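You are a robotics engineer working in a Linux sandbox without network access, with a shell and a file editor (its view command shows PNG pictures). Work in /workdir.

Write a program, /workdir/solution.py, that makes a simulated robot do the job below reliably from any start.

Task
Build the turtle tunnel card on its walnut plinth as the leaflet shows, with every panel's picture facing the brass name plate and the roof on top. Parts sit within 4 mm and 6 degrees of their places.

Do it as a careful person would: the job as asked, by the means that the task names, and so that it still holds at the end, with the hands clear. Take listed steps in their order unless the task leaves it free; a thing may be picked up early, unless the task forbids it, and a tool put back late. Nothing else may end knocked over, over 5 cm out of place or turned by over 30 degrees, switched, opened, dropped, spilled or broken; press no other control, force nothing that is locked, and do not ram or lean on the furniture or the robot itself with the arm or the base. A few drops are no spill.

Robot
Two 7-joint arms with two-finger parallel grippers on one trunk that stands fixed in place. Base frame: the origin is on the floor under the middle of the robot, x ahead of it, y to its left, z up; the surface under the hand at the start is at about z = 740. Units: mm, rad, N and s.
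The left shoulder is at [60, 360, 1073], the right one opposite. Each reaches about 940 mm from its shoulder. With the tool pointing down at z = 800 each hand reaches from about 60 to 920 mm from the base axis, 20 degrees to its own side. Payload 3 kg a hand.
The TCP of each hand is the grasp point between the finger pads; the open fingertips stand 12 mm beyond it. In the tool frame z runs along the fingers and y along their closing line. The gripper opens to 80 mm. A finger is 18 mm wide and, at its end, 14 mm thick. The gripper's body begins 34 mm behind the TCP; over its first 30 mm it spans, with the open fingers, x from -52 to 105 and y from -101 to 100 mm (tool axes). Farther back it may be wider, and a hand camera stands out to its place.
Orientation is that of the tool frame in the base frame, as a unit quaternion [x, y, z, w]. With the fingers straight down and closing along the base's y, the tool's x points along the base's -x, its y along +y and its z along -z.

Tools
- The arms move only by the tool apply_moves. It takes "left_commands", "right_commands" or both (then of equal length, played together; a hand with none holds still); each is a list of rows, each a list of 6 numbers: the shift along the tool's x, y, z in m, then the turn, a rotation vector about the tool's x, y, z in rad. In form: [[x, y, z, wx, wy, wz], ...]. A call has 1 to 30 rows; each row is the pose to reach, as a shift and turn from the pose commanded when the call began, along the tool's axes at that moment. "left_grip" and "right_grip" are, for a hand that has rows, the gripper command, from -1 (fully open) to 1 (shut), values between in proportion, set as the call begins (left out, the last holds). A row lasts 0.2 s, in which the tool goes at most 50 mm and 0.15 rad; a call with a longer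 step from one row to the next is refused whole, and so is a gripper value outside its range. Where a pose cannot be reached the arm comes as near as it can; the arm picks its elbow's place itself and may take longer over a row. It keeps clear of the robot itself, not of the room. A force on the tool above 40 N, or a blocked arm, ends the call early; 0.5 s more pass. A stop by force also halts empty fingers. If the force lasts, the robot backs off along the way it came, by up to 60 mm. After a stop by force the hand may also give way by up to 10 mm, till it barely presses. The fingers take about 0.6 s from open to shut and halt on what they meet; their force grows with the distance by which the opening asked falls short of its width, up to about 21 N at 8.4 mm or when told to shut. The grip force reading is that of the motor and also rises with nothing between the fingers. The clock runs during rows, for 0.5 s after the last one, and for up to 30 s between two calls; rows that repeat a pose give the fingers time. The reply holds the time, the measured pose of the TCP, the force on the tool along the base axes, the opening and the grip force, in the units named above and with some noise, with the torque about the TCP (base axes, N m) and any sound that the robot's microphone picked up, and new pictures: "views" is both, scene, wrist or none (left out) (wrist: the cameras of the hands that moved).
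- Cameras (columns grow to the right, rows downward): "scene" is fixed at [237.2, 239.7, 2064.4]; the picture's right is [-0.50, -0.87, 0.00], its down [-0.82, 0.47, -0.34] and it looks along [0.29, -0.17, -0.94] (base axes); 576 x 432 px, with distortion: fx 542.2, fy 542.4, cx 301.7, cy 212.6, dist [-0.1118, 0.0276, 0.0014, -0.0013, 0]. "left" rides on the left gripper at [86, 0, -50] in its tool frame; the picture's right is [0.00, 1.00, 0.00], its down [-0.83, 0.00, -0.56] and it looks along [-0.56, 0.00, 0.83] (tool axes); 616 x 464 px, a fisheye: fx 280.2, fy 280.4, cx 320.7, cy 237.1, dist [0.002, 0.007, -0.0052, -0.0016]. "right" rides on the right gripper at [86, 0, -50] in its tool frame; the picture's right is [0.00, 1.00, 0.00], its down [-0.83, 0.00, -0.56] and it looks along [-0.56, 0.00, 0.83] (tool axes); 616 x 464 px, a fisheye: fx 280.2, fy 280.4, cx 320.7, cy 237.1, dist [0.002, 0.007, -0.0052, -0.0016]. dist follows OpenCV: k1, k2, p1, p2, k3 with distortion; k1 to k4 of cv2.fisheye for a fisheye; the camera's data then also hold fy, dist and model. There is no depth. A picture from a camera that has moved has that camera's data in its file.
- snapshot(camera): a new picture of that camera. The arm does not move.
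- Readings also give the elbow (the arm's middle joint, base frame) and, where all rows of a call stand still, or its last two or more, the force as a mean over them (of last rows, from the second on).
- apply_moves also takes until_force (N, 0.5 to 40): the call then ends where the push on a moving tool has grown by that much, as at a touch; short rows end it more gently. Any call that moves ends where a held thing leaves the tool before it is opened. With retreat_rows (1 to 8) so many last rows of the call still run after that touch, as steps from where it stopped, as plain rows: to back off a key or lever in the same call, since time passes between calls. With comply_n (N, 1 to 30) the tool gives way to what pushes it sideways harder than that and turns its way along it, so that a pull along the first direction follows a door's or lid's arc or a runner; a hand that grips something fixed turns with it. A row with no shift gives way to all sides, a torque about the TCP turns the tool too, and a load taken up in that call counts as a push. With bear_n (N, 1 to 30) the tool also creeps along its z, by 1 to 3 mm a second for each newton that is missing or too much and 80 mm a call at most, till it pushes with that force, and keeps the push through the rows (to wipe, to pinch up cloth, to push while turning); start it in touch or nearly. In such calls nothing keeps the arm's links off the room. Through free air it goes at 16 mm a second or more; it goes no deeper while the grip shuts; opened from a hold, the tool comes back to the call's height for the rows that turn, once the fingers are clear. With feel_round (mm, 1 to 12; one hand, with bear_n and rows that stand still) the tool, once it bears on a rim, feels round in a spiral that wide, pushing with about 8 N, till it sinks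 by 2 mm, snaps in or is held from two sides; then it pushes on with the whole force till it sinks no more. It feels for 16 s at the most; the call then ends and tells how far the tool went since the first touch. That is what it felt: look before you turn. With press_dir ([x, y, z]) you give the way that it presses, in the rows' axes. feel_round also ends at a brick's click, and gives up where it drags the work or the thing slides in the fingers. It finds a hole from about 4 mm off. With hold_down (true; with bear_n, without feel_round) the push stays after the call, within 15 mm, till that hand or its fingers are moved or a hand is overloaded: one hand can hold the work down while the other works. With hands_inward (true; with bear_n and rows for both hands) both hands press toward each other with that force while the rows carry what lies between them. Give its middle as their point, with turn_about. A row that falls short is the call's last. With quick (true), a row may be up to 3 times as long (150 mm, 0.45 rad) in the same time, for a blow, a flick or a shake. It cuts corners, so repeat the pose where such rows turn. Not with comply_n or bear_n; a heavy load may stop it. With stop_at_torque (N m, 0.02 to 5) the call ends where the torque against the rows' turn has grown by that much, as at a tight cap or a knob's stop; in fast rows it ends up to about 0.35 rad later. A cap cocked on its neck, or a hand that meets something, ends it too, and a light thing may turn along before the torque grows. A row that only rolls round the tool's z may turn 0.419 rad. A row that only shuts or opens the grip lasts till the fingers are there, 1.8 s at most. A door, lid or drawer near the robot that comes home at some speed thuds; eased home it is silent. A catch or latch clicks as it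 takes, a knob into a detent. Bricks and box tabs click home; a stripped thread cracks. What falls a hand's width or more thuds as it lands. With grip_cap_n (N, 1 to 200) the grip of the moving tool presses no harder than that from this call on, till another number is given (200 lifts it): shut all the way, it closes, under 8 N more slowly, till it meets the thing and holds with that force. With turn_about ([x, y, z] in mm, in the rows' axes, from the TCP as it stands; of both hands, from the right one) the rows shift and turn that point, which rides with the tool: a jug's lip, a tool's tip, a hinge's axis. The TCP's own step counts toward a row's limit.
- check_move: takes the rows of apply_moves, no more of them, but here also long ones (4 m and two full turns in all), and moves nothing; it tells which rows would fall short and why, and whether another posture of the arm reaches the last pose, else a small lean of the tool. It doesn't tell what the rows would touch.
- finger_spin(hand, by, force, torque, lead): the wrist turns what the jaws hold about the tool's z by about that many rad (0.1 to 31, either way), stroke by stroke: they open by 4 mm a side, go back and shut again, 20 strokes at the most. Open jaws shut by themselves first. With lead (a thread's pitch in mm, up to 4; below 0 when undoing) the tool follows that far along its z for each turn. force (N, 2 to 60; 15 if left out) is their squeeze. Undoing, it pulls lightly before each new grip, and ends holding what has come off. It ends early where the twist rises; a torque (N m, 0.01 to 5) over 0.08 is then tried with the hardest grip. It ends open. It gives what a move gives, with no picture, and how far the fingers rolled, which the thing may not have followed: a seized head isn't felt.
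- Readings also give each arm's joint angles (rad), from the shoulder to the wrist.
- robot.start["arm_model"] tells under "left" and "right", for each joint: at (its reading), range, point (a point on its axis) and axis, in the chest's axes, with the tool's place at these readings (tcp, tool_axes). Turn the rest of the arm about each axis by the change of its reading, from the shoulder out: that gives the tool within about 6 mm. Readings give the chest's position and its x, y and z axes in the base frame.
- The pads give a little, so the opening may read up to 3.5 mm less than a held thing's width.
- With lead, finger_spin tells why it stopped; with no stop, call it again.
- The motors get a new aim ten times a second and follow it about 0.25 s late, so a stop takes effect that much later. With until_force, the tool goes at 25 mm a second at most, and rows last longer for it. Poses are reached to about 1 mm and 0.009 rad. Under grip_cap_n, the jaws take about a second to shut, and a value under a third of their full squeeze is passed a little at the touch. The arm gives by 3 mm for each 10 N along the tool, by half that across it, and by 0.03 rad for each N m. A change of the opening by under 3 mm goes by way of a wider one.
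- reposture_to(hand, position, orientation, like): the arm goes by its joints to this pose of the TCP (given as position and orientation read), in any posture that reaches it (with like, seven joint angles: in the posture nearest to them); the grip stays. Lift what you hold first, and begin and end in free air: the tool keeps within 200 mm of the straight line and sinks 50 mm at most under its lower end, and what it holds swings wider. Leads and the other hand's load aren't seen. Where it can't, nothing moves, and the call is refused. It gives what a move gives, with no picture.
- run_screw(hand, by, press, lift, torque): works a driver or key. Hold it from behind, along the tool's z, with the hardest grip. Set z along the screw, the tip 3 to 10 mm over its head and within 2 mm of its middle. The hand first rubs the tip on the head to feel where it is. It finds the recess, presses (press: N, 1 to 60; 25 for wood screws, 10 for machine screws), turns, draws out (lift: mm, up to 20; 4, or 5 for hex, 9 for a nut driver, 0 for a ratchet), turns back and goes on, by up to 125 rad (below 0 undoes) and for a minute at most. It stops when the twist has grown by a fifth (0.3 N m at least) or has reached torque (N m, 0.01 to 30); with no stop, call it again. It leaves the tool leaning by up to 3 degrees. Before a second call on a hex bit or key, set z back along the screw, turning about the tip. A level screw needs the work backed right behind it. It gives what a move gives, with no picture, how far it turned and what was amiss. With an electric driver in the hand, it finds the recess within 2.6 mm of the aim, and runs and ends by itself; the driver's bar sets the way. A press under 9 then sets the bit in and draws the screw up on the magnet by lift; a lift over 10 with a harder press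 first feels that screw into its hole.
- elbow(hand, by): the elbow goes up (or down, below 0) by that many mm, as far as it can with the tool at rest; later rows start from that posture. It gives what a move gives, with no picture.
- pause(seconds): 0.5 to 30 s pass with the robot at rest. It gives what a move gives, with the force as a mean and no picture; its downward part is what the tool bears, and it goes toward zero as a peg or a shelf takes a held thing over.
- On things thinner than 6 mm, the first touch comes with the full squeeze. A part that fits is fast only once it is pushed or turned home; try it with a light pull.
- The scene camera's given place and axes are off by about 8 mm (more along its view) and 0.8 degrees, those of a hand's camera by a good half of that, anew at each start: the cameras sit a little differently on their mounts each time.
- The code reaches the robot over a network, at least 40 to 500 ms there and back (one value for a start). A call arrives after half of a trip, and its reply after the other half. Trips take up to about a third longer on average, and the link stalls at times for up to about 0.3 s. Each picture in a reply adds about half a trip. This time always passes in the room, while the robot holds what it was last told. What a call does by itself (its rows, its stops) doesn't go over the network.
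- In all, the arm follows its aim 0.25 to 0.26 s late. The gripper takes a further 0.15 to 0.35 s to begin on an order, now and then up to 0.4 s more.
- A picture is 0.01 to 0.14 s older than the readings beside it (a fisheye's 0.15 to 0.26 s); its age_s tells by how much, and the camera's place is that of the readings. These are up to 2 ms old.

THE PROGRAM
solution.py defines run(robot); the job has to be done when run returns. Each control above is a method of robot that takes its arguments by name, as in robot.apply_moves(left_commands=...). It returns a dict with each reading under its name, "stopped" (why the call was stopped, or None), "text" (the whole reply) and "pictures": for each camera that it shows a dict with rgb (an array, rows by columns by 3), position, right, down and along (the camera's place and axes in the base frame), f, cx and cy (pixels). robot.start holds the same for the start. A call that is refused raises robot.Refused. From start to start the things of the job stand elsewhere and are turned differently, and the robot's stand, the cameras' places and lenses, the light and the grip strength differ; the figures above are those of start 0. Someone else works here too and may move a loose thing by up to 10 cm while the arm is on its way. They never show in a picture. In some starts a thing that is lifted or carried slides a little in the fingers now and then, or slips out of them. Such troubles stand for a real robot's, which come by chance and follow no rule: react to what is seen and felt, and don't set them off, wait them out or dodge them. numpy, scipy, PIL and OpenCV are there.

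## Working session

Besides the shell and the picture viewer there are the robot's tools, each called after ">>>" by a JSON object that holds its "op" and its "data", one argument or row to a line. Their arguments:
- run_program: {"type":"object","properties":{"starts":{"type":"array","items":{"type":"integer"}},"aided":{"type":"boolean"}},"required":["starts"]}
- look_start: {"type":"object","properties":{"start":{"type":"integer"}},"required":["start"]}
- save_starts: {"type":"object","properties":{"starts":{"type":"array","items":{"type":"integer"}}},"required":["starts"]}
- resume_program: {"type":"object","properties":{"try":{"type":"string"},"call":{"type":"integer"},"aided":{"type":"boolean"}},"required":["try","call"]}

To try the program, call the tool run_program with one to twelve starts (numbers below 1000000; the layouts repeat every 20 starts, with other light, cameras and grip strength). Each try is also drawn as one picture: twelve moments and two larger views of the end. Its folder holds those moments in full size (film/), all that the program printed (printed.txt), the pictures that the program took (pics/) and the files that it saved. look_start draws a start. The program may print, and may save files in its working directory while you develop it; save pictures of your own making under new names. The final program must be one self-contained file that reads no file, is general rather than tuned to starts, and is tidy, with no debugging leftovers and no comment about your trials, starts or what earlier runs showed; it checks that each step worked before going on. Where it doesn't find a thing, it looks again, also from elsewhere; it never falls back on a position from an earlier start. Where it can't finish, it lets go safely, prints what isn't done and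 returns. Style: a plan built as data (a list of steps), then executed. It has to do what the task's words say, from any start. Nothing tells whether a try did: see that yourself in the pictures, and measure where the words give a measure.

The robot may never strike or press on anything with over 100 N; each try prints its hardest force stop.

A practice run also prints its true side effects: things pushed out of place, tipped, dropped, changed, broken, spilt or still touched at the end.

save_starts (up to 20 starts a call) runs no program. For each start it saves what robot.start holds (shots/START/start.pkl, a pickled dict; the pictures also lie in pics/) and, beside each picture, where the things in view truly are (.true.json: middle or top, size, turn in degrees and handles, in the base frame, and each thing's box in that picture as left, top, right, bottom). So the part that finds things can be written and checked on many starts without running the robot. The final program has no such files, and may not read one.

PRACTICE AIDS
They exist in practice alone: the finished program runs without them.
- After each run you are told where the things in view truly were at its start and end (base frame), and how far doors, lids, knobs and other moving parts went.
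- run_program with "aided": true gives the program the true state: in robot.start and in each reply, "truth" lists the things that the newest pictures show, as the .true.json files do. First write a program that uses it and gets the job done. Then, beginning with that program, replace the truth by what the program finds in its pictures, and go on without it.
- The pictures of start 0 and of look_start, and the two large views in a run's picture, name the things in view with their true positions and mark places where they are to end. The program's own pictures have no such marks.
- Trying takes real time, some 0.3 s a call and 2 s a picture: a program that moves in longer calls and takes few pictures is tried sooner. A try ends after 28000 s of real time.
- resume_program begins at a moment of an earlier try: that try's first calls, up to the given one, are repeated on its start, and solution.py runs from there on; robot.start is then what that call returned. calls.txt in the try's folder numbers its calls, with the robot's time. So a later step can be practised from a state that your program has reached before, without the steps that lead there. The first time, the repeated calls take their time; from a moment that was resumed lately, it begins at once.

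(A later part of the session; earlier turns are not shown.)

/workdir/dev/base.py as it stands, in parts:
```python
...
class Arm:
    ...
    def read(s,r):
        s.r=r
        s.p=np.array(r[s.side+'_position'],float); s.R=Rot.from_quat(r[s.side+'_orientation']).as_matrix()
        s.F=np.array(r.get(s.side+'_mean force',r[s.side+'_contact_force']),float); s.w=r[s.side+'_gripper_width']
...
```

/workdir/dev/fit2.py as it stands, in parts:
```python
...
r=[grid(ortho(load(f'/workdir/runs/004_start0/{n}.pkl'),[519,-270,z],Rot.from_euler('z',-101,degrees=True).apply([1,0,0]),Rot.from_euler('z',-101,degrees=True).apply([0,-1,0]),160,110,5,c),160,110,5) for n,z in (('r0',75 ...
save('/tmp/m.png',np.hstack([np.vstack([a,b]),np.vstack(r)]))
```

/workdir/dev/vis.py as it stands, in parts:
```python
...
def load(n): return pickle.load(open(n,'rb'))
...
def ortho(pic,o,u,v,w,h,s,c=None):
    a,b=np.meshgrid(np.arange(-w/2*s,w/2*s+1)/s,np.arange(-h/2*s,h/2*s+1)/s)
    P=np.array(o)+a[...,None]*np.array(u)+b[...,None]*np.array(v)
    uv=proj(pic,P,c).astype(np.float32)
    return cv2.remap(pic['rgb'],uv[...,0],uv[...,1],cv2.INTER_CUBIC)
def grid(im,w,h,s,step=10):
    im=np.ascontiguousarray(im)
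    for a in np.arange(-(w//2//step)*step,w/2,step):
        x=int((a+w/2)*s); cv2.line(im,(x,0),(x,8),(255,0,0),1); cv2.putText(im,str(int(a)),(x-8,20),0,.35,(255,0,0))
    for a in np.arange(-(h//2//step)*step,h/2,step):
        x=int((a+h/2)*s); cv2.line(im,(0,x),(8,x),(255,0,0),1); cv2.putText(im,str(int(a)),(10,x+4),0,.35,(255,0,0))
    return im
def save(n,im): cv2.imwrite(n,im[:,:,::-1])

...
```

```bash
mkdir -p /workdir/src; cd /workdir/src; cat > a_geometry.py <<'E'
"""Builds the turtle tunnel card: two walls, five picture panels and the roof.

Poses are 4x4 matrices in the base frame, lengths are mm. In the frame of every
part x points to the back of the finished card, y to its left and z up.
"""
from dataclasses import dataclass, field
from itertools import product

import cv2
import numpy as np
from scipy.spatial.transform import Rotation


# ------------------------------------------------------------------ geometry

def shift(x=0.0, y=0.0, z=0.0):
    pose = np.eye(4)
    pose[:3, 3] = x, y, z
    return pose


def turn(axis, degrees):
    pose = np.eye(4)
    pose[:3, :3] = Rotation.from_euler(axis, degrees, degrees=True).as_matrix()
    return pose


def from_vector(vector):
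    """Pose from a shift (mm) and a rotation vector (rad)."""
    pose = shift(*vector[:3])
    pose[:3, :3] = Rotation.from_rotvec(vector[3:]).as_matrix()
    return pose


def to_vector(pose):
    return np.r_[pose[:3, 3], Rotation.from_matrix(pose[:3, :3]).as_rotvec()]


def inverse(pose):
    return np.linalg.inv(pose)


def transform(pose, points):
    return np.asarray(points) @ pose[:3, :3].T + pose[:3, 3]


def between(start, end, share):
    return start @ from_vector(share * to_vector(inverse(start) @ end))


def gap(first, second):
    """Distance (mm) and angle (degrees) between two poses."""
    vector = to_vector(inverse(first) @ second)
    return np.linalg.norm(vector[:3]), np.degrees(np.linalg.norm(vector[3:]))


def heading(pose):
    return np.degrees(np.arctan2(pose[1, 0], pose[0, 0]))


def at_height(pose, z):
    return shift(z=z - pose[2, 3]) @ pose


def span(limit, step):
    """Evenly spaced values from -limit to limit."""
    return np.linspace(-limit, limit, 2 * int(round(limit / step)) + 1)


def crosses_box(origin, points, low, high):
    """Tells for each point whether the line from origin to it runs through the box."""
    direction = points - origin
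    direction = np.where(np.abs(direction) < 1e-9, 1e-9, direction)
    first, second = (low - origin) / direction, (high - origin) / direction
    enter = np.minimum(first, second).max(axis=1)
    leave = np.maximum(first, second).min(axis=1)
    return (enter < leave) & (enter < 1) & (leave > 0)

E
cat > b_shapes.py <<'E'

# ------------------------------------------------------------------ the parts of the kit

TABLE_Z = 740.0
BOARD_THICKNESS = 11.0
PLINTH_HEIGHT = 23.0
SLOT_Y = 56.55
WALL_HEIGHT = 82.0
TAB_HEIGHT = 11.0
TAB_Y = SLOT_Y + 3.0
TENON_DEPTH = 15.0
GROOVE_PITCH = 18.0
PANEL_HEIGHT = 80.0
ROOF_THICKNESS = 6.0
ROOF_HEIGHT = 27.0
AXES = np.eye(3)


class Shape:
    """Solid boxes, and sample points along the edges that show in a picture.

    A sample holds its place, the edge's direction, a direction across the edge,
    whether that side is brighter (1), darker (-1) or either (0), and the normals
    of two faces: it shows where just one of them is turned to the camera.
    """

    def __init__(self):
        self.boxes = []
        self.samples = np.empty((0, 16))

    def line(self, start, end, across, brighter, face, other_face):
        start, end = np.array(start, float), np.array(end, float)
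        length = np.linalg.norm(end - start)
        count = max(1, int(length / 3))
        margin = min(1.5 / length, 0.35)
        shares = margin + (1 - 2 * margin) * (np.arange(count) + 0.5) / count
        rest = np.r_[(end - start) / length, across, face, other_face, brighter]
        rows = np.c_[start + np.outer(shares, end - start), np.tile(rest, (count, 1))]
        self.samples = np.vstack([self.samples, rows])
        return self

    def box(self, low, high, brighter=0, without=()):
        """A solid box and its outline, leaving out the edges of the faces (axis, side) given."""
        corners = np.array([low, high], float)
        self.boxes.append(corners)
        for along, i, j in product(range(3), (0, 1), (0, 1)):
            u, v = (along + 1) % 3, (along + 2) % 3
            if (u, i) in without or (v, j) in without:
                continue
            ends = corners.copy()
            ends[:, u], ends[:, v] = corners[i, u], corners[j, v]
            faces = AXES[u] * (2 * i - 1), AXES[v] * (2 * j - 1)
            self.line(*ends, -faces[0] - faces[1], brighter, *faces)
        return self

    def patch(self, centre, half_x, half_y, brighter):
        """A rectangle on an upper face that is brighter or darker than that face."""
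        for side in (-1, 1):
            for a, b in ((AXES[0] * half_x, AXES[1] * half_y), (AXES[1] * half_y, AXES[0] * half_x)):
                middle = np.array(centre) + side * a
                self.line(middle - b, middle + b, -side * a / np.linalg.norm(a), brighter, AXES[2], -AXES[2] * 0)
        return self


def plinth_shape():
    shape = Shape().box((-67.7, -75, -PLINTH_HEIGHT), (52.9, 75, 0), -1, without=[(2, 0)])
    shape.patch((-57.9, 0, 1.2), 6, 35, 1)
    for side in (-1, 1):
        shape.patch((0, side * SLOT_Y, 0), 30.3, 6.3, -1)
    return shape


def wall_shape():
    """The origin is under the wall's body, and the grooves face its -y."""
    shape = Shape().box((-47.8, -6, 0), (47.8, 6, WALL_HEIGHT))
    shape.box((-15, 0, WALL_HEIGHT), (15, 6, WALL_HEIGHT + TAB_HEIGHT - 1), without=[(2, 0), (2, 1)])
    none = np.zeros(3)
    for groove, side in product(range(-2, 3), (-1, 1)):
        x = groove * GROOVE_PITCH
        across = -side * AXES[0]
        shape.line((x + side * 1.3, -6, 8), (x + side * 1.3, -6, WALL_HEIGHT - 6), across, -1, -AXES[1], none)
        shape.line((x + side * 2.35, -6, WALL_HEIGHT), (x + side * 2.35, 0, WALL_HEIGHT), across, -1, AXES[2], none)
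    return shape


def panel_shape():
    """The origin is under the panel, and the picture faces its -x."""
    return Shape().box((-1, -55, 0), (1, 55, PANEL_HEIGHT))


def roof_shape():
    shape = Shape().box((-50, -72, 0), (50, 72, ROOF_THICKNESS), -1)
    shape.boxes.append(np.array([(-7, -25, ROOF_THICKNESS), (7, 25, ROOF_HEIGHT)]))
    for side in (-1, 1):
        shape.patch((0, side * TAB_Y, ROOF_THICKNESS), 15.8, 3.9, -1)
    return shape

E
cat > c_vision.py <<'E'

# ------------------------------------------------------------------ seeing

FISHEYE_RIM = 295.0


def hand_boxes(opening):
    """Boxes in the tool frame that hold the gripper's body, its camera and its fingers."""
    inner = opening / 2
    boxes = [((-35, -101, -260), (35, 101, -33))]
    for low, high in (((-10, inner - 1, -13), (10, inner + 16, 13)), ((-12, inner + 5, -34), (12, inner + 38, -2))):
        boxes += [(low, high), ((low[0], -high[1], low[2]), (high[0], -low[1], high[2]))]
    return [np.array(box, float) for box in boxes]


class View:
    """One picture, with its camera and the solids that stood in its way."""

    def __init__(self, picture, given, hand=None, solids=()):
        self.picture, self.given, self.hand, self.solids = picture, given, hand, list(solids)
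        self.image = cv2.GaussianBlur(picture["rgb"].astype(np.float32), (0, 0), 0.6)

    @property
    def camera(self):
        return self.given @ self.hand.mount_error if self.hand else self.given

    def pixels(self, points):
        """Pixels of points that are given in the camera's frame."""
        picture = self.picture
        x, y, z = points[..., 0], points[..., 1], points[..., 2]
        k = [float(value) for value in picture["dist"]]
        if picture["model"] == "fisheye":
            radius = np.hypot(x, y) + 1e-6
            angle = np.minimum(np.arctan2(radius, z), 1.3)
            a = angle * angle
            scale = angle * (1 + a * (k[0] + a * (k[1] + a * (k[2] + a * k[3])))) / radius
            x, y = x * scale, y * scale
        else:
            z = np.maximum(z, 1)
            x, y = x / z, y / z
            a = x * x + y * y
            scale = 1 + a * (k[0] + a * (k[1] + a * k[4]))
            x, y = (x * scale + 2 * k[2] * x * y + k[3] * (a + 2 * x * x),
                    y * scale + k[2] * (a + 2 * y * y) + 2 * k[3] * x * y)
        return np.stack([picture["cx"] + picture["f"] * x, picture["cy"] + picture["fy"] * y], axis=-1)

    def project(self, points):
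        return self.pixels(transform(inverse(self.camera), points))

    def within(self, pixels):
        height, width = self.image.shape[:2]
        u, v = pixels[..., 0], pixels[..., 1]
        inside = (u > 4) & (v > 4) & (u < width - 5) & (v < height - 5)
        if self.picture["model"] == "fisheye":
            inside &= np.hypot(u - self.picture["cx"], v - self.picture["cy"]) < FISHEYE_RIM
        return inside

    def sees(self, points, things):
        """Tells which points lie in the picture with no hand or thing before them."""
        seen = self.within(self.project(points))
        solids = self.solids + [(thing.pose, thing.shape.boxes) for thing in things if thing.pose is not None]
        for pose, boxes in solids:
            back = inverse(pose)
            origin, local = transform(back, self.camera[:3, 3]), transform(back, points)
            for low, high in boxes:
                seen &= ~crosses_box(origin, local, low + 0.2, high - 0.2)
        return seen

    def edge_samples(self, thing, things):
        samples = thing.shape.samples
        sight = transform(inverse(thing.pose), self.camera[:3, 3]) - samples[:, :3]
        facing = [(sight * samples[:, k:k + 3]).sum(axis=1) > 0 for k in (9, 12)]
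        samples = samples[facing[0] != facing[1]]
        return samples[self.sees(transform(thing.pose, samples[:, :3]), things)]

    def find_edges(self, pose, samples, radius):
        """Looks across each sample for its edge: (found, offset in pixels, normal in the picture)."""
        place = self.project(transform(pose, samples[:, :3]))
        along = self.project(transform(pose, samples[:, :3] + 0.5 * samples[:, 3:6])) - place
        across = self.project(transform(pose, samples[:, :3] + 0.5 * samples[:, 6:9])) - place
        along /= np.linalg.norm(along, axis=1, keepdims=True) + 1e-9
        normal = along[:, ::-1] * (-1, 1)
        normal *= np.where((across * normal).sum(axis=1) < 0, -1, 1)[:, None]
        steps = np.arange(-radius - 1, radius + 1.01, 0.25)
        profile = 0
        for side in (-1, 0, 1):
            spots = ((place + side * along)[:, None] + steps[:, None] * normal[:, None]).astype(np.float32)
            profile = profile + cv2.remap(self.image, spots, None, cv2.INTER_CUBIC) / 3
        slope, steps = profile[:, 4:] - profile[:, :-4], steps[2:-2]
        strength = np.sqrt((slope ** 2).mean(axis=2))
        strength[slope.sum(axis=2) * samples[:, 15:] < 0] = 0
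        middle = strength[:, 1:-1]
        peaks = (middle >= strength[:, :-2]) & (middle > strength[:, 2:]) & (middle > 3)
        merit = peaks * np.sqrt(middle) * np.exp(-0.5 * (steps[1:-1] / radius) ** 2)
        best, rows = merit.argmax(axis=1) + 1, np.arange(len(samples))
        before, top, after = (strength[rows, best + k] for k in (-1, 0, 1))
        offset = steps[best] + 0.125 * (before - after) / np.minimum(before - 2 * top + after, -1e-6)
        return peaks.any(axis=1), offset, normal


def freedom(x, y, z, roll, pitch, yaw):
    """How far a pose may be off along (mm) and about (degrees) its own axes."""
    return np.r_[x, y, z, np.radians([roll, pitch, yaw])]


PROBES = [from_vector(1e-4 * row) for row in np.eye(6)]
MOUNT_FREEDOM = freedom(5, 5, 5, 0.6, 0.6, 0.6)
WIDE = (12, 10, 8, 6, 4, 3, 2, 2)
NARROW = (5, 4, 3, 2, 2)


def fit(unknown, views, things, radii=NARROW, hands=()):
    """Moves things till their edges match the pictures.

    unknown maps each thing to its freedom; things are all that may hide them;
    the camera mounts of the hands given are corrected along with them.
    """
    owners = list(unknown) + list(hands)
    firsts = [thing.pose for thing in unknown] + [hand.mount_error for hand in hands]
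    stiffness = 1 / np.concatenate(list(unknown.values()) + [MOUNT_FREEDOM] * len(hands)) ** 2
    state = np.zeros(6 * len(owners))
    for radius in radii:
        slopes, offsets = [np.zeros((0, len(state)))], [np.zeros(0)]
        for view, thing in product(views, unknown):
            samples = view.edge_samples(thing, things)
            if not len(samples):
                continue
            found, offset, normal = view.find_edges(thing.pose, samples, radius)
            points, normal = samples[found, :3], normal[found]
            relative = inverse(view.camera) @ thing.pose
            varied = {thing: [relative @ probe for probe in PROBES]}
            if view.hand in hands:
                varied[view.hand] = [inverse(probe) @ relative for probe in PROBES]
            place = view.pixels(transform(relative, points))
            slope = np.zeros((len(points), len(state)))
            for owner, poses in varied.items():
                for k, pose in enumerate(poses):
                    moved = view.pixels(transform(pose, points)) - place
                    slope[:, 6 * owners.index(owner) + k] = (moved * normal).sum(axis=1) / 1e-4
            slopes.append(slope)
            offsets.append(offset[found])
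        slope, offset = np.vstack(slopes), np.concatenate(offsets)
        step = np.zeros_like(state)
        for scale in np.geomspace(radius, radius / 5, 10):
            weight = 1 / (1 + ((offset - slope @ step) / scale) ** 2) ** 2 / scale
            normal_matrix = slope.T @ (slope * weight[:, None]) + np.diag(stiffness)
            step = np.linalg.solve(normal_matrix, slope.T @ (weight * offset) - stiffness * state)
        state += step
        for owner, first, vector in zip(owners, firsts, state.reshape(-1, 6)):
            setattr(owner, "pose" if owner in unknown else "mount_error", first @ from_vector(vector))


def support(thing, views, things):
    """Share of the thing's visible edge samples that the pictures bear out."""
    hits = total = 0
    for view in views:
        samples = view.edge_samples(thing, things)
        if len(samples):
            found, offset, _ = view.find_edges(thing.pose, samples, 2)
            hits += np.count_nonzero(found & (np.abs(offset) < 1))
            total += len(samples)
    return hits / max(total, 30)

E
cd ..; cat > dev/common.py <<'E'
import sys,pickle,glob
src=''.join(open(f).read() for f in sorted(glob.glob('/workdir/src/*.py')))
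exec(compile(src,'/workdir/dev/_all.py','exec'),globals()); open('/workdir/dev/_all.py','w').write(src)
np.set_printoptions(suppress=True,linewidth=170,precision=2)
def draw(view,things,allthings=None,s=2,crop=None):
    im=cv2.resize(view.picture['rgb'],None,fx=s,fy=s,interpolation=cv2.INTER_CUBIC)
    for t in things:
        if t.pose is None: continue
        sm=view.edge_samples(t,allthings or things)
        if not len(sm): continue
        f,o,n=view.find_edges(t.pose,sm,2)
        for u,g in zip(view.project(transform(t.pose,sm[:,:3])),f&(abs(o)<1)):
            cv2.circle(im,tuple(np.round(((u+.5)*s-.5)*8).astype(int)),9,(0,255,0) if g else (255,0,0),-1,cv2.LINE_AA,3)
    if crop: im=im[crop[1]*s:crop[3]*s,crop[0]*s:crop[2]*s]
    return im[::-1,::-1] if view.hand else im
def sheet(ims,cols,out='/tmp/m.png'):
    ims=list(ims); h=max(i.shape[0] for i in ims); w=max(i.shape[1] for i in ims)
    ims=[np.pad(i,((0,h-i.shape[0]),(0,w-i.shape[1]),(0,0))) for i in ims]
    while len(ims)%cols: ims.append(ims[0]*0)
    cv2.imwrite(out,np.vstack([np.hstack(ims[i:i+cols]) for i in range(0,len(ims),cols)])[:,:,::-1])
def pv(T): v=to_vector(T); return np.r_[v[:3],Rotation.from_matrix(T[:3,:3]).as_euler('xyz',degrees=True)]
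E
cat > dev/t1.py <<'E'
from common import *
class H:
    def __init__(s): s.mount_error=np.eye(4)
class T:
    def __init__(s,shape,pose): s.shape=shape; s.pose=pose
hs={'left':H(),'right':H()}
def V(n):
    p=pickle.load(open('/workdir/runs/'+n+'.pkl','rb'))
    g=np.eye(4); u,_,v=np.linalg.svd(np.array([p['right'],p['down'],p['along']]).T); g[:3,:3]=u@v; g[:3,3]=p['tcp']+p['R']@[86,0,-50]
    tool=np.eye(4); tool[:3,:3]=p['R']; tool[:3,3]=p['tcp']
    return View(p,g,hs[p['side']],[(tool,hand_boxes(p['w']))])
A={n:V('004_start0/'+n) for n in 'a0 a1 a2 a3 a4 a5 a6 a7 a8 a9 r0 r1 r2'.split()}
A.update({n:V('005_start0/'+n) for n in 'c0 c1 c2 c3 c4 c5 c6 w0 w3 ow3 ow4'.split()})
pl=T(plinth_shape(),shift(637,30,774)); w0=T(wall_shape(),shift(672,154,766)); w1=T(wall_shape(),shift(672,-94,766)@turn('z',180))
ps=[T(panel_shape(),shift(x+2.5,y,751)@turn('y',-3.5)) for x,y in ((720,262),(630,262),(539,262),(720,-202),(650,-202))]
rf=T(roof_shape(),shift(519,-270,751)@turn('z',-11))
al=[pl,w0,w1,rf]+ps
vs=[A[n] for n in 'a0 a1 a2 a3 a5 a9 c0 c1 c2 c3 c4'.split()]
if __name__=='__main__' or 1:
    fit({pl:freedom(10,10,10,.01,.01,5)},vs,al,WIDE,list(hs.values()))
    print(pv(pl.pose),[pv(h.mount_error) for h in hs.values()],[round(support(pl,[v],al),2) for v in vs])
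    for t,ns in [(w0,'a1 a3'),(w0,'a4 a5'),(w0,'w0'),(w1,'c5 c6'),(w1,'c0'),(rf,'r0'),(rf,'r1'),(ps[0],'a7 a8'),(ps[0],'a6'),(ps[1],'a7 a8'),(ps[1],'a6'),(ps[2],'a7 a8'),(ps[2],'a6 a0'),(ps[3],'r2 c5'),(ps[4],'r2 c5')]:
        v=[A[n] for n in ns.split()]; fit({t:freedom(5,5,5,3,3,3)},v,al,WIDE); print(ns,pv(t.pose),[round(support(t,[x],al),2) for x in v])
if __name__=='__main__':
    sheet([draw(A[n],al,s=1.5) for n in ['a1','a8','r2','w0']],2)
E
cd dev; time python3 t1.py
```

```text
[636.99  30.25 774.48  -0.    -0.     0.18] [array([ 0.46,  3.68,  2.06, -0.07, -0.04, -0.68]), array([-0.89,  4.34,  3.29,  0.1 ,  0.21, -0.09])] [np.float64(0.91), np.float64(0.97), np.float64(0.89), np.float64(0.88), np.float64(0.91), np.float64(0.97), np.float64(0.97), np.float64(0.99), np.float64(0.79), np.float64(0.77), np.float64(0.99)]
a1 a3 [671.72 154.44 766.56  -0.09  -0.06   0.08] [np.float64(0.96), np.float64(0.88)]
a4 a5 [671.68 154.31 766.39  -0.09  -0.1    0.21] [np.float64(0.71), np.float64(0.96)]
w0 [671.98 154.84 766.73  -0.13   0.01   0.08] [np.float64(0.94)]
c5 c6 [ 672.16  -93.76  766.85    0.01   -0.06 -179.74] [np.float64(0.96), np.float64(0.98)]
c0 [ 672.12  -93.05  767.12   -0.09   -0.15 -180.  ] [np.float64(0.96)]
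r0 [ 516.61 -269.12  751.62   -0.11   -3.78  -10.81] [np.float64(0.72)]
r1 [ 519.29 -269.67  751.58   -0.09   -0.05  -10.9 ] [np.float64(0.79)]
a7 a8 [722.63 262.18 748.47  -0.14  -3.45   0.33] [np.float64(0.74), np.float64(0.96)]
a6 [722.41 263.04 747.92   0.11  -3.59   0.12] [np.float64(0.97)]
a7 a8 [633.17 262.32 747.6   -1.22  -3.    -1.26] [np.float64(0.63), np.float64(0.72)]
a6 [631.43 263.07 746.18  -0.49  -2.07   0.15] [np.float64(0.85)]
a7 a8 [542.99 262.23 750.38   0.4   -4.36   0.05] [np.float64(0.94), np.float64(0.94)]
a6 a0 [542.62 261.88 751.06  -0.15  -4.78   0.43] [np.float64(0.95), np.float64(0.77)]
r2 c5 [ 724.31 -202.47  751.14   -0.66   -5.51    1.94] [np.float64(0.9), np.float64(0.7)]
r2 c5 [ 648.12 -203.47  747.53   -1.68    0.5    -0.92] [np.float64(0.78), np.float64(0.62)]
real	0m6.600s
user	0m5.517s
sys	0m0.595s
```

View /tmp/m.png

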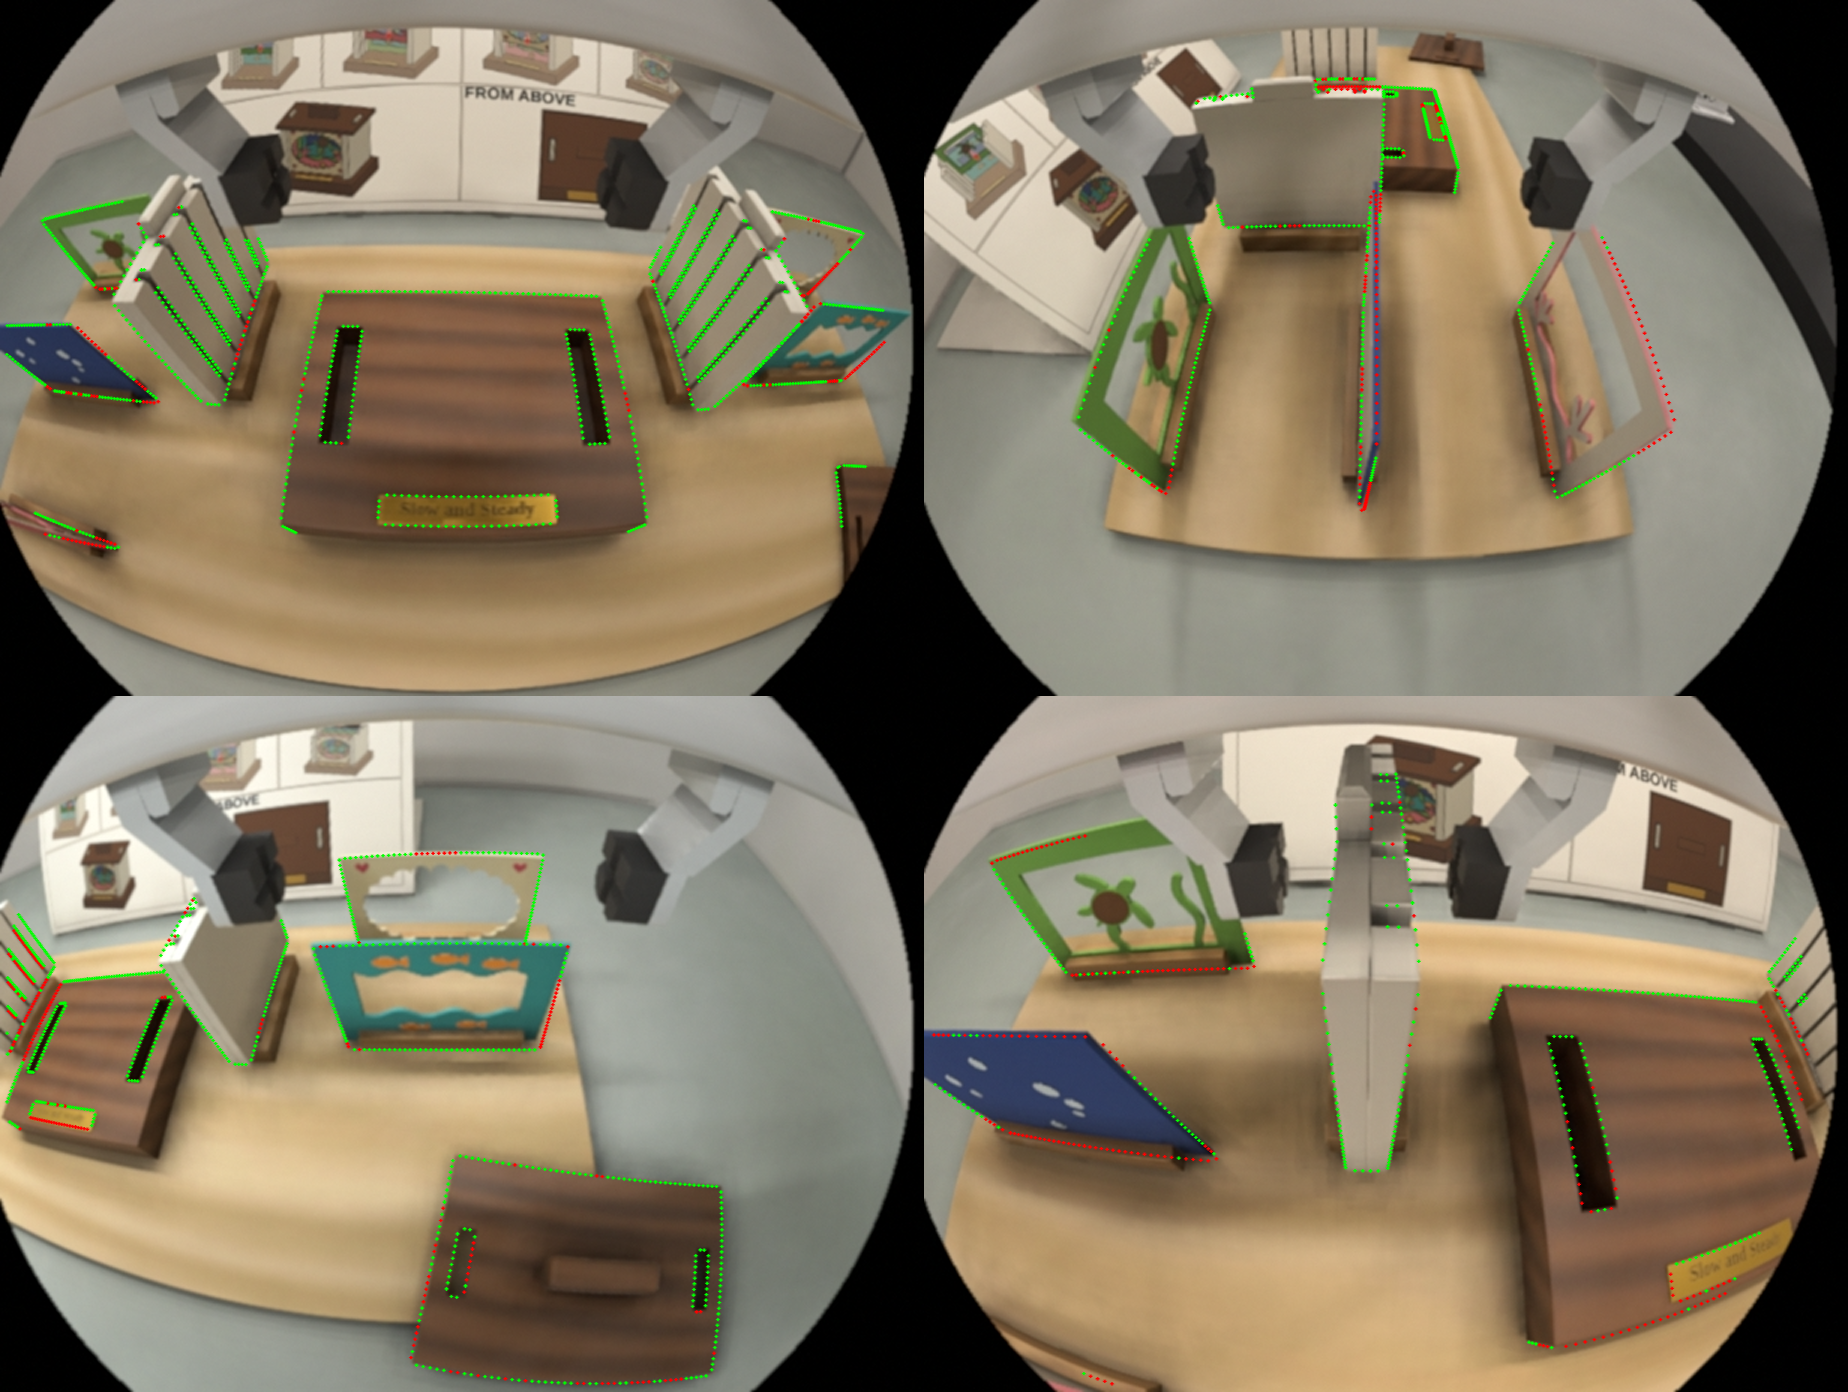

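```bash
cd /workdir/dev; cat > t2.py <<'E'
from common import *
M=np.array([[0,1,0],[-.827,0,-.5622],[-.5622,0,.827]]).T
for f in sorted(glob.glob('/workdir/runs/004_start0/[alr]*.pkl')+glob.glob('/workdir/runs/005_start0/[co]*.pkl')):
    p=pickle.load(open(f,'rb')); C=np.array([p['right'],p['down'],p['along']]).T
    Rt=C@M.T
    print(f[-9:],p['side'],p['tcp'],'dp',p['position']-p['tcp']-Rt@[86,0,-50],'base',1000*Rotation.from_matrix(Rt@p['R'].T).as_rotvec(),'tool',1000*Rotation.from_matrix(p['R'].T@Rt).as_rotvec())
E
python3 t2.py | cut -c1-150
```

```text
t0/a0.pkl left [639.6  40.2 950.1] dp [ 0.18  0.91 -0.24] base [-0.52  0.5   1.09] tool [ 0.52  0.5  -1.09]
t0/a1.pkl left [629.4  41.  889.4] dp [ 0.57  0.92 -0.15] base [-0.28  0.58  1.06] tool [ 0.28  0.58 -1.06]
0/a10.pkl left [630.4  40.4 890.3] dp [ 0.48  1.01 -0.22] base [ 0.23 -0.7   2.8 ] tool [-0.7   0.22 -2.8 ]
t0/a2.pkl left [679.5  40.4 894.5] dp [ 0.22  0.9  -0.04] base [0.54 0.38 1.98] tool [ 0.53  0.37 -1.99]
t0/a3.pkl left [671.6 165.3 899.4] dp [0.43 0.83 0.08] base [-0.67  1.44  1.6 ] tool [ 0.67  1.44 -1.6 ]
t0/a4.pkl left [719.9 164.7 899.5] dp [ 0.39  1.1  -0.  ] base [ 1.25 -0.06  1.42] tool [-0.37 -0.06 -1.85]
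t0/a5.pkl left [671.9 140.2 900.1] dp [ 0.36  0.69 -0.17] base [ 0.  -0.3  1. ] tool [ 0.3  0.  -1. ]
t0/a6.pkl left [629.8 273.  880.3] dp [-0.01  0.59 -0.45] base [1.55 1.4  1.84] tool [-1.39 -1.55 -1.85]
t0/a7.pkl left [629.8 272.5 920.6] dp [ 0.1   0.69 -0.61] base [-0.82  0.14  0.76] tool [ 0.82  0.14 -0.76]
t0/a8.pkl left [630.2 272.2 880. ] dp [ 0.38  0.62 -0.03] base [ 0.37 -0.5   2.91] tool [-0.5   0.36 -2.91]
t0/a9.pkl left [630.3  40.2 890.2] dp [ 0.58  1.11 -0.12] base [-1.19  0.91  2.91] tool [ 0.92 -1.19 -2.91]
leaf0.pkl left [ 811.6  138.2 1020.3] dp [ 0.02  1.22 -0.41] base [-0.07  0.05  2.  ] tool [-0.68  0.05 -1.88]
leaf1.pkl left [ 811.1  -60.5 1019.5] dp [-0.07  1.01  0.03] base [0.88 0.63 2.42] tool [-1.72  0.62 -1.92]
leaf2.pkl left [760.6 150.3 959.6] dp [ 0.22  0.9  -0.05] base [ 1.91 -0.53  2.26] tool [-2.61 -0.54 -1.38]
leaf3.pkl left [759.3 -58.8 960.3] dp [ 0.02  1.04 -0.49] base [-0.1  -0.17  2.23] tool [-0.74 -0.18 -2.11]
leaf4.pkl left [729.1  40.6 929.4] dp [-0.29  0.77 -0.08] base [ 1.07 -0.25  3.9 ] tool [-2.44 -0.26 -3.22]
t0/r0.pkl right [ 519.8 -271.1  859.9] dp [-0.11  0.2   0.18] base [-0.07  0.22  2.39] tool [ 0.07  0.22 -2.39]
t0/r1.pkl right [ 519.4 -270.6  860.2] dp [-0.19 -0.02 -0.08] base [-0.33 -0.92 -0.61] tool [0.96 0.17 0.62]
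t0/r2.pkl right [ 600.8 -202.3  900.3] dp [-0.05  0.31 -0.05] base [-0.14 -1.11  1.46] tool [ 0.14 -1.12 -1.46]
t0/c0.pkl right [629.9  30.5 900.7] dp [-0.52 -0.04 -0.03] base [-0.28  0.36  2.  ] tool [ 0.28  0.36 -2.  ]
t0/c1.pkl right [637.3  28.7 899. ] dp [-0.32  0.16  0.16] base [ 1.44 -0.52 -0.26] tool [ 0.52 -1.44  0.26]
t0/c2.pkl right [637.   -0.1 899.9] dp [-0.25  0.49  0.23] base [-0.23  0.15  1.55] tool [ 0.25 -0.12 -1.55]
t0/c3.pkl right [659.4  30.  900.1] dp [0.02 0.24 0.3 ] base [ 0.24 -0.63  1.33] tool [ 0.23 -0.64 -1.33]
t0/c4.pkl right [599.8  31.5 899.7] dp [-0.42 -0.06 -0.15] base [-0.   -0.69  0.51] tool [-0.17 -0.69 -0.48]
t0/c5.pkl right [672.1 -70.7 899.8] dp [0.14 0.48 0.28] base [-1.39  1.36  2.68] tool [ 1.57 -1.15 -2.68]
t0/c6.pkl right [672.2 -94.3 900.4] dp [-0.51  0.44  0.02] base [0.14 0.26 0.35] tool [-0.14  0.25 -0.35]
0/ow0.pkl right [499.9 -59.2 860.9] dp [-0.26 -0.52 -0.18] base [-1.14 -0.48  1.02] tool [ 0.39  0.38 -1.51]
0/ow1.pkl right [499.9 -59.2 860.9] dp [-0.26 -0.42 -0.18] base [-1.14 -0.48  1.02] tool [ 0.39  0.38 -1.51]
0/ow2.pkl right [499.9 -59.2 860.9] dp [-0.27 -0.42 -0.18] base [-1.13 -0.46  1.13] tool [ 0.31  0.38 -1.58]
0/ow3.pkl right [499.9 -59.2 860.9] dp [-0.27 -0.52 -0.08] base [-1.14 -0.46  1.05] tool [ 0.36  0.39 -1.53]
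0/ow4.pkl right [539.9 -51.3 835.2] dp [-0.34  0.1  -0.07] base [-0.13  0.08  1.42] tool [-0.79  0.15 -1.17]
0/ow5.pkl right [539.9 -51.3 835.2] dp [-0.34  0.1  -0.09] base [-0.31  0.14  1.34] tool [-0.69  0.33 -1.15]
```

```bash
cd /workdir/dev; cat > t3.py <<'E'
from common import *
class H:
    def __init__(s): s.mount_error=np.eye(4)
class T:
    def __init__(s,shape,pose): s.shape=shape; s.pose=pose
M=np.array([[0,1,0],[-.827,0,-.5622],[-.5622,0,.827]]).T
for mode in ('cam','tcp','tcpq'):
  for side,names in (('left',['004_start0/'+n for n in 'a0 a1 a2 a3 a4 a5 a9 a10'.split()]),('right',['005_start0/c%d'%i for i in range(7)])):
    h=H(); vs=[]
    for n in names:
        p=pickle.load(open('/workdir/runs/'+n+'.pkl','rb'))
        g=np.eye(4); C=np.array([p['right'],p['down'],p['along']]).T
        if mode=='tcpq': C=p['R']@M
        u,_,v=np.linalg.svd(C); g[:3,:3]=u@v; g[:3,3]=p['position'] if mode=='cam' else p['tcp']+p['R']@[86,0,-50]
        tool=np.eye(4); tool[:3,:3]=p['R']; tool[:3,3]=p['tcp']
        vs.append(View(p,g,h,[(tool,hand_boxes(p['w']))]))
    pl=T(plinth_shape(),shift(637,30,774)); w0=T(wall_shape(),shift(672,154,766)); w1=T(wall_shape(),shift(672,-94,766)@turn('z',180))
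    al=[pl,w0,w1]
    fit({pl:freedom(10,10,10,.01,.01,5)},vs,al,WIDE,[h])
    P=pl.pose.copy(); d=[]
    for v in vs:
        pl.pose=P; fit({pl:freedom(1,1,1,.01,.01,1)},[v],al,(3,2,2)); d.append(pv(pl.pose)-pv(P))
    print(mode,side,pv(P),pv(h.mount_error),'scatter',np.std(d,0))
E
python3 t3.py
```

```text
cam left [637.23  31.01 774.06  -0.     0.    -0.01] [ 0.36  3.21  2.25 -0.17 -0.07 -0.5 ] scatter [0.09 0.08 0.18 0.   0.   0.04]
cam right [636.87  30.3  773.94  -0.     0.     0.11] [-0.86  4.2   3.98  0.1   0.18  0.05] scatter [0.12 0.13 0.19 0.   0.   0.04]
tcp left [636.77  30.05 774.06   0.     0.     0.05] [ 0.06  3.67  2.28  0.   -0.01 -0.55] scatter [0.14 0.09 0.31 0.   0.   0.03]
tcp right [637.12  30.25 774.63   0.    -0.     0.05] [-0.99  4.42  3.18  0.08  0.2   0.11] scatter [0.14 0.17 0.1  0.   0.   0.03]
tcpq left [636.81  30.19 774.16   0.     0.     0.03] [ 0.26  3.45  2.2  -0.06  0.01 -0.64] scatter [0.09 0.08 0.26 0.   0.   0.07]
tcpq right [637.14  30.14 774.61   0.    -0.     0.1 ] [-1.17  4.64  3.26  0.11  0.26  0.01] scatter [0.13 0.16 0.1  0.   0.   0.07]
```

```bash
cd /workdir/runs/004_start0; python3 -c "
import sys; sys.path.insert(0,'/workdir/dev')
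from vis import *
c=np.array([ 0.25 , 3.26 , 2.28 ,-0.26 ,-0.08 ,-0.83])
s=9
p=load('a10.pkl'); R=p['R']; o=p['tcp']+[0.4,0.9,-0.1]
a=grid(ortho(p,o+R@[9,0,0],R[:,1],R[:,2],80,70,s,c),80,70,s,5)
p=load('a1.pkl'); R=p['R']; o=p['tcp']+[0.4,0.9,-0.1]
b=grid(ortho(p,o+R@[0,40,0],R[:,0],R[:,2],40,70,s,c),40,70,s,5)
b=(255*(b/255.)**.5).astype(np.uint8)
save('/tmp/m.png',np.hstack([a,b]))
"
```

```text
(no output)
```

View /tmp/m.png

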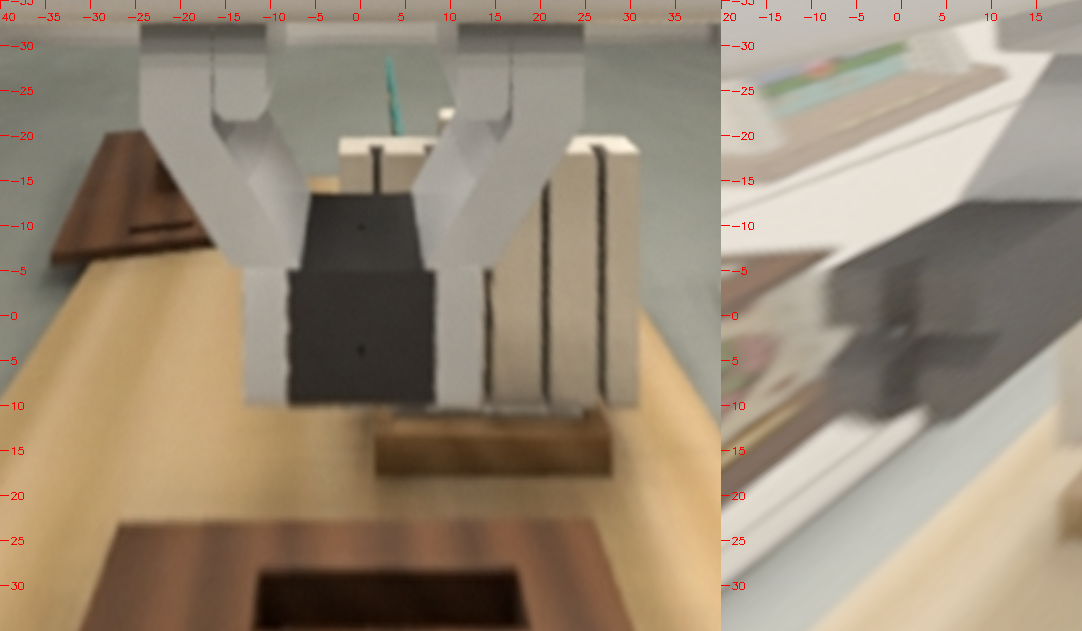

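```bash
cd /workdir/src; python3 - <<'E'
s=open('c_vision.py').read()
s=s.replace("""        return self.given @ self.hand.mount_error if self.hand else self.given
""","""        if self.hand is None:
            return self.given
        return shift(*-self.hand.camera_offset) @ self.given @ self.hand.mount_error
""")
s=s.replace("""    def __init__(self, picture, given, hand=None, solids=()):
        self.picture, self.given, self.hand, self.solids = picture, given, hand, list(solids)
""","""    def __init__(self, picture, hand=None, solids=()):
        self.picture, self.hand, self.solids = picture, hand, list(solids)
        self.given = shift(*picture["position"])
        axes = np.array([picture["right"], picture["down"], picture["along"]]).T
        self.given[:3, :3] = Rotation.from_matrix(axes).as_matrix()
""")
s=s.replace("""    boxes = [((-35, -101, -260), (35, 101, -33))]
    for low, high in (((-10, inner - 1, -13), (10, inner + 16, 13)), ((-12, inner + 5, -34), (12, inner + 38, -2))):""",
"""    boxes = [((-35, -101, -260), (35, 101, -33))]
    for low, high in (((-10, inner - 1, -7), (10, inner + 15, 13)), ((-12, inner + 5, -34), (12, inner + 26, -5))):""")
s=s.replace("the gripper's body, its camera and its fingers","the gripper's body and its fingers")
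open('c_vision.py','w').write(s)
E
cat > e_motion.py <<'E'

# ------------------------------------------------------------------ moving

DOWN = turn("y", 180)
CAMERA_PLACE = np.array([86.0, 0.0, -50.0])
CAMERA_AXIS = np.array([-0.562, 0.0, 0.827])
FLANGE_LENGTH, WRIST_OFFSET, LONGEST_STRETCH = 207.0, 88.0, 703.0
MOST_ROWS = 30


class Hand:
    """One arm: its readings, the pose that it was told last, and its camera's calibration."""

    def __init__(self, side, start):
        self.side = side
        self.sign = 1 if side == "left" else -1
        self.shoulder = np.add(start["chest position"], start["arm_model"][side]["point"][0])
        self.mount_error = np.eye(4)
        self.camera_offset = np.zeros(3)
        self.held = None
        self.read(start)
        self.aim = self.tool

    def read(self, reply):
        self.tool = shift(*reply[f"{self.side}_position"])
        self.tool[:3, :3] = Rotation.from_quat(reply[f"{self.side}_orientation"]).as_matrix()
        self.opening = reply[f"{self.side}_gripper_width"]
        self.force = np.array(reply.get(f"{self.side}_mean force", reply[f"{self.side}_contact_force"]))

    def stretch(self, pose):
        """How far the wrist must be from the shoulder, at the least, for this tool pose."""
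        x, y, z = transform(inverse(pose @ shift(z=-FLANGE_LENGTH)), self.shoulder)
        return np.hypot(np.hypot(x, y) - WRIST_OFFSET, z)

    def swing(self, pose):
        """Turn of the hand in degrees: 0 with its camera looking ahead, 90 looking inward."""
        return (-self.sign * (heading(pose @ turn("z", 90)) - 90) + 90) % 360 - 90

    def can_reach(self, pose):
        return self.stretch(pose) < LONGEST_STRETCH and -50 < self.swing(pose) < 185

    def pointing(self, swing, tilt=0.0):
        """The fingers point down, or with a tilt so much away from the camera."""
        return turn("z", -self.sign * swing) @ turn("y", -tilt) @ DOWN

    def viewpoint(self, target, swing, tilt, distance, lowest):
        """A pose within reach, no lower than lowest, from which the camera sees the target."""
        pose = shift(*target) @ self.pointing(swing, tilt) @ shift(*(-CAMERA_PLACE - distance * CAMERA_AXIS))
        pose = at_height(pose, max(pose[2, 3], lowest))
        while self.stretch(pose) > LONGEST_STRETCH - 10:
            pose = shift(*0.01 * (self.shoulder - pose[:3, 3]) * (1, 1, 0)) @ pose
        return pose


def trace(start, waypoints, pace):
    """Poses through the waypoints, at most pace mm apart, that start and end each leg gently."""
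    poses = []
    for end in waypoints:
        distance, angle = gap(start, end)
        count = max(1, int(np.ceil(max(distance / pace, angle / 7.0))))
        steps = np.array([0.5] + [1.0] * (count - 1) + [0.5]) if count > 1 else np.ones(1)
        poses += [between(start, end, share) for share in np.cumsum(steps) / steps.sum()]
        start = end
    return poses


class Arms:
    """Moves the hands and takes pictures."""

    def __init__(self, robot):
        self.robot = robot
        self.hands = [Hand(side, robot.start) for side in ("left", "right")]

    def other(self, hand):
        return self.hands[1 - self.hands.index(hand)]

    def play(self, rows, **options):
        """One call: rows maps hands to poses. Returns why it was stopped, or None."""
        for hand, poses in rows.items():
            back = inverse(hand.aim)
            vectors = [to_vector(back @ pose) * (1e-3, 1e-3, 1e-3, 1, 1, 1) for pose in poses]
            options[f"{hand.side}_commands"] = [vector.tolist() for vector in vectors]
        reply = self.robot.apply_moves(**options)
        for hand in self.hands:
            hand.read(reply)
        for hand, poses in rows.items():
            distance, angle = gap(poses[-1], hand.tool)
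            hand.aim = hand.tool if reply["stopped"] or distance > 6 or angle > 2 else poses[-1]
        return reply["stopped"]

    def move(self, paths, pace=40.0, openings=None):
        """Moves hands through free air along their waypoints. Returns why it was stopped, or None."""
        rows = {hand: trace(hand.aim, waypoints, pace) for hand, waypoints in paths.items()}
        count = max(len(poses) for poses in rows.values()) + 1
        rows = {hand: poses + poses[-1:] * (count - len(poses)) for hand, poses in rows.items()}
        grips = {f"{hand.side}_grip": 1 - opening / 40 for hand, opening in (openings or {}).items()}
        for first in range(0, count, MOST_ROWS):
            stopped = self.play({hand: poses[first:first + MOST_ROWS] for hand, poses in rows.items()}, **grips)
            if stopped:
                return stopped
        # The tool lands scattered about its aim, so each landing tells a little about where that is.
        for hand in paths:
            hand.aim = between(hand.aim, hand.tool, 1.0 if gap(hand.aim, hand.tool)[0] > 2.5 else 0.3)
        return None

    def feel(self, hand, end, force, pace):
        """Moves straight to end, or till the push has grown by force. Returns why it was stopped, or None."""
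        start = hand.aim
        poses = trace(start, [end], max(pace, gap(start, end)[0] / (MOST_ROWS - 5)))
        stopped = self.play({hand: poses + poses[-1:] * 2}, until_force=force)
        if stopped:
            way = end[:3, 3] - start[:3, 3]
            hand.aim = between(start, end, (hand.tool[:3, 3] - start[:3, 3]) @ way / (way @ way))
        return stopped

    def grip(self, hand, opening):
        self.play({hand: [hand.aim] * 3}, **{f"{hand.side}_grip": 1 - opening / 40})

    def view_of(self, picture, hand=None):
        return View(picture, hand, [(each.tool, hand_boxes(each.opening)) for each in self.hands])

    def look(self, hand=None):
        """A picture from a hand's camera, or else from the scene camera."""
        camera = hand.side if hand else "scene"
        return self.view_of(self.robot.snapshot(camera=camera)["pictures"][camera], hand)

E
cd ../dev; cat > rec.py <<'E'

# ---- development recorder
import pickle as _pk
class _Rec:
    def __init__(s,robot):
        s._r=robot; s.start=robot.start; s.Refused=robot.Refused; s._f=open('log.pkl','wb'); _pk.dump(('start',{},robot.start),s._f); s.last=robot.start; s.n=0
    def __getattr__(s,name):
        def call(**kw):
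            r=getattr(s._r,name)(**kw); s.n+=1; _pk.dump((name,kw,r),s._f); s._f.flush(); s.last=r
            if r.get('stopped'): print(f'   [call {s.n} t={r.get("t")}] STOP:',r['stopped'][:150])
            for l in r.get('text','').split('\n'):
                if any(w in l for w in ('sound','heard','thud','click')): print(f'   [call {s.n}] SOUND:',l)
            return r
        return call
_run=run
def run(robot):
    np.set_printoptions(suppress=True,linewidth=170,precision=2)
    return _run(_Rec(robot))
E
cat > ex4.py <<'E'
def run(robot):
    arms=Arms(robot); L,R=arms.hands
    arms.move({h:[shift(540,h.sign*230,1050)@DOWN] for h in arms.hands})
    arms.look(); arms.look(L); arms.look(R)
    t=[x for x in robot.last['truth']+robot.start['truth'] if 'plinth' in x['name']][0]
    c=np.array(t['centre'])+[7.5,0,11]
    for h in arms.hands:
        o=arms.other(h)
        arms.move({o:[shift(480,o.sign*400,1020)@DOWN]})
        for sw,tilt,d in ((-35,0,200),(30,28,200),(60,-15,200),(125,0,200)):
            arms.move({h:[h.viewpoint(c,sw,tilt,d,c[2]+135)]}); arms.look(h); print(h.side,sw,h.tool[:3,3],h.stretch(h.tool),h.swing(h.tool))
        for off,sw,tilt,d in ((230,40,0,300),(230,0,15,260)):
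            arms.move({h:[h.viewpoint(c+[0,h.sign*off,0],sw,tilt,d,c[2]+135)]}); arms.look(h)
E
cat ../src/*.py ex4.py rec.py > ../solution.py
```

```text
(no output)
```

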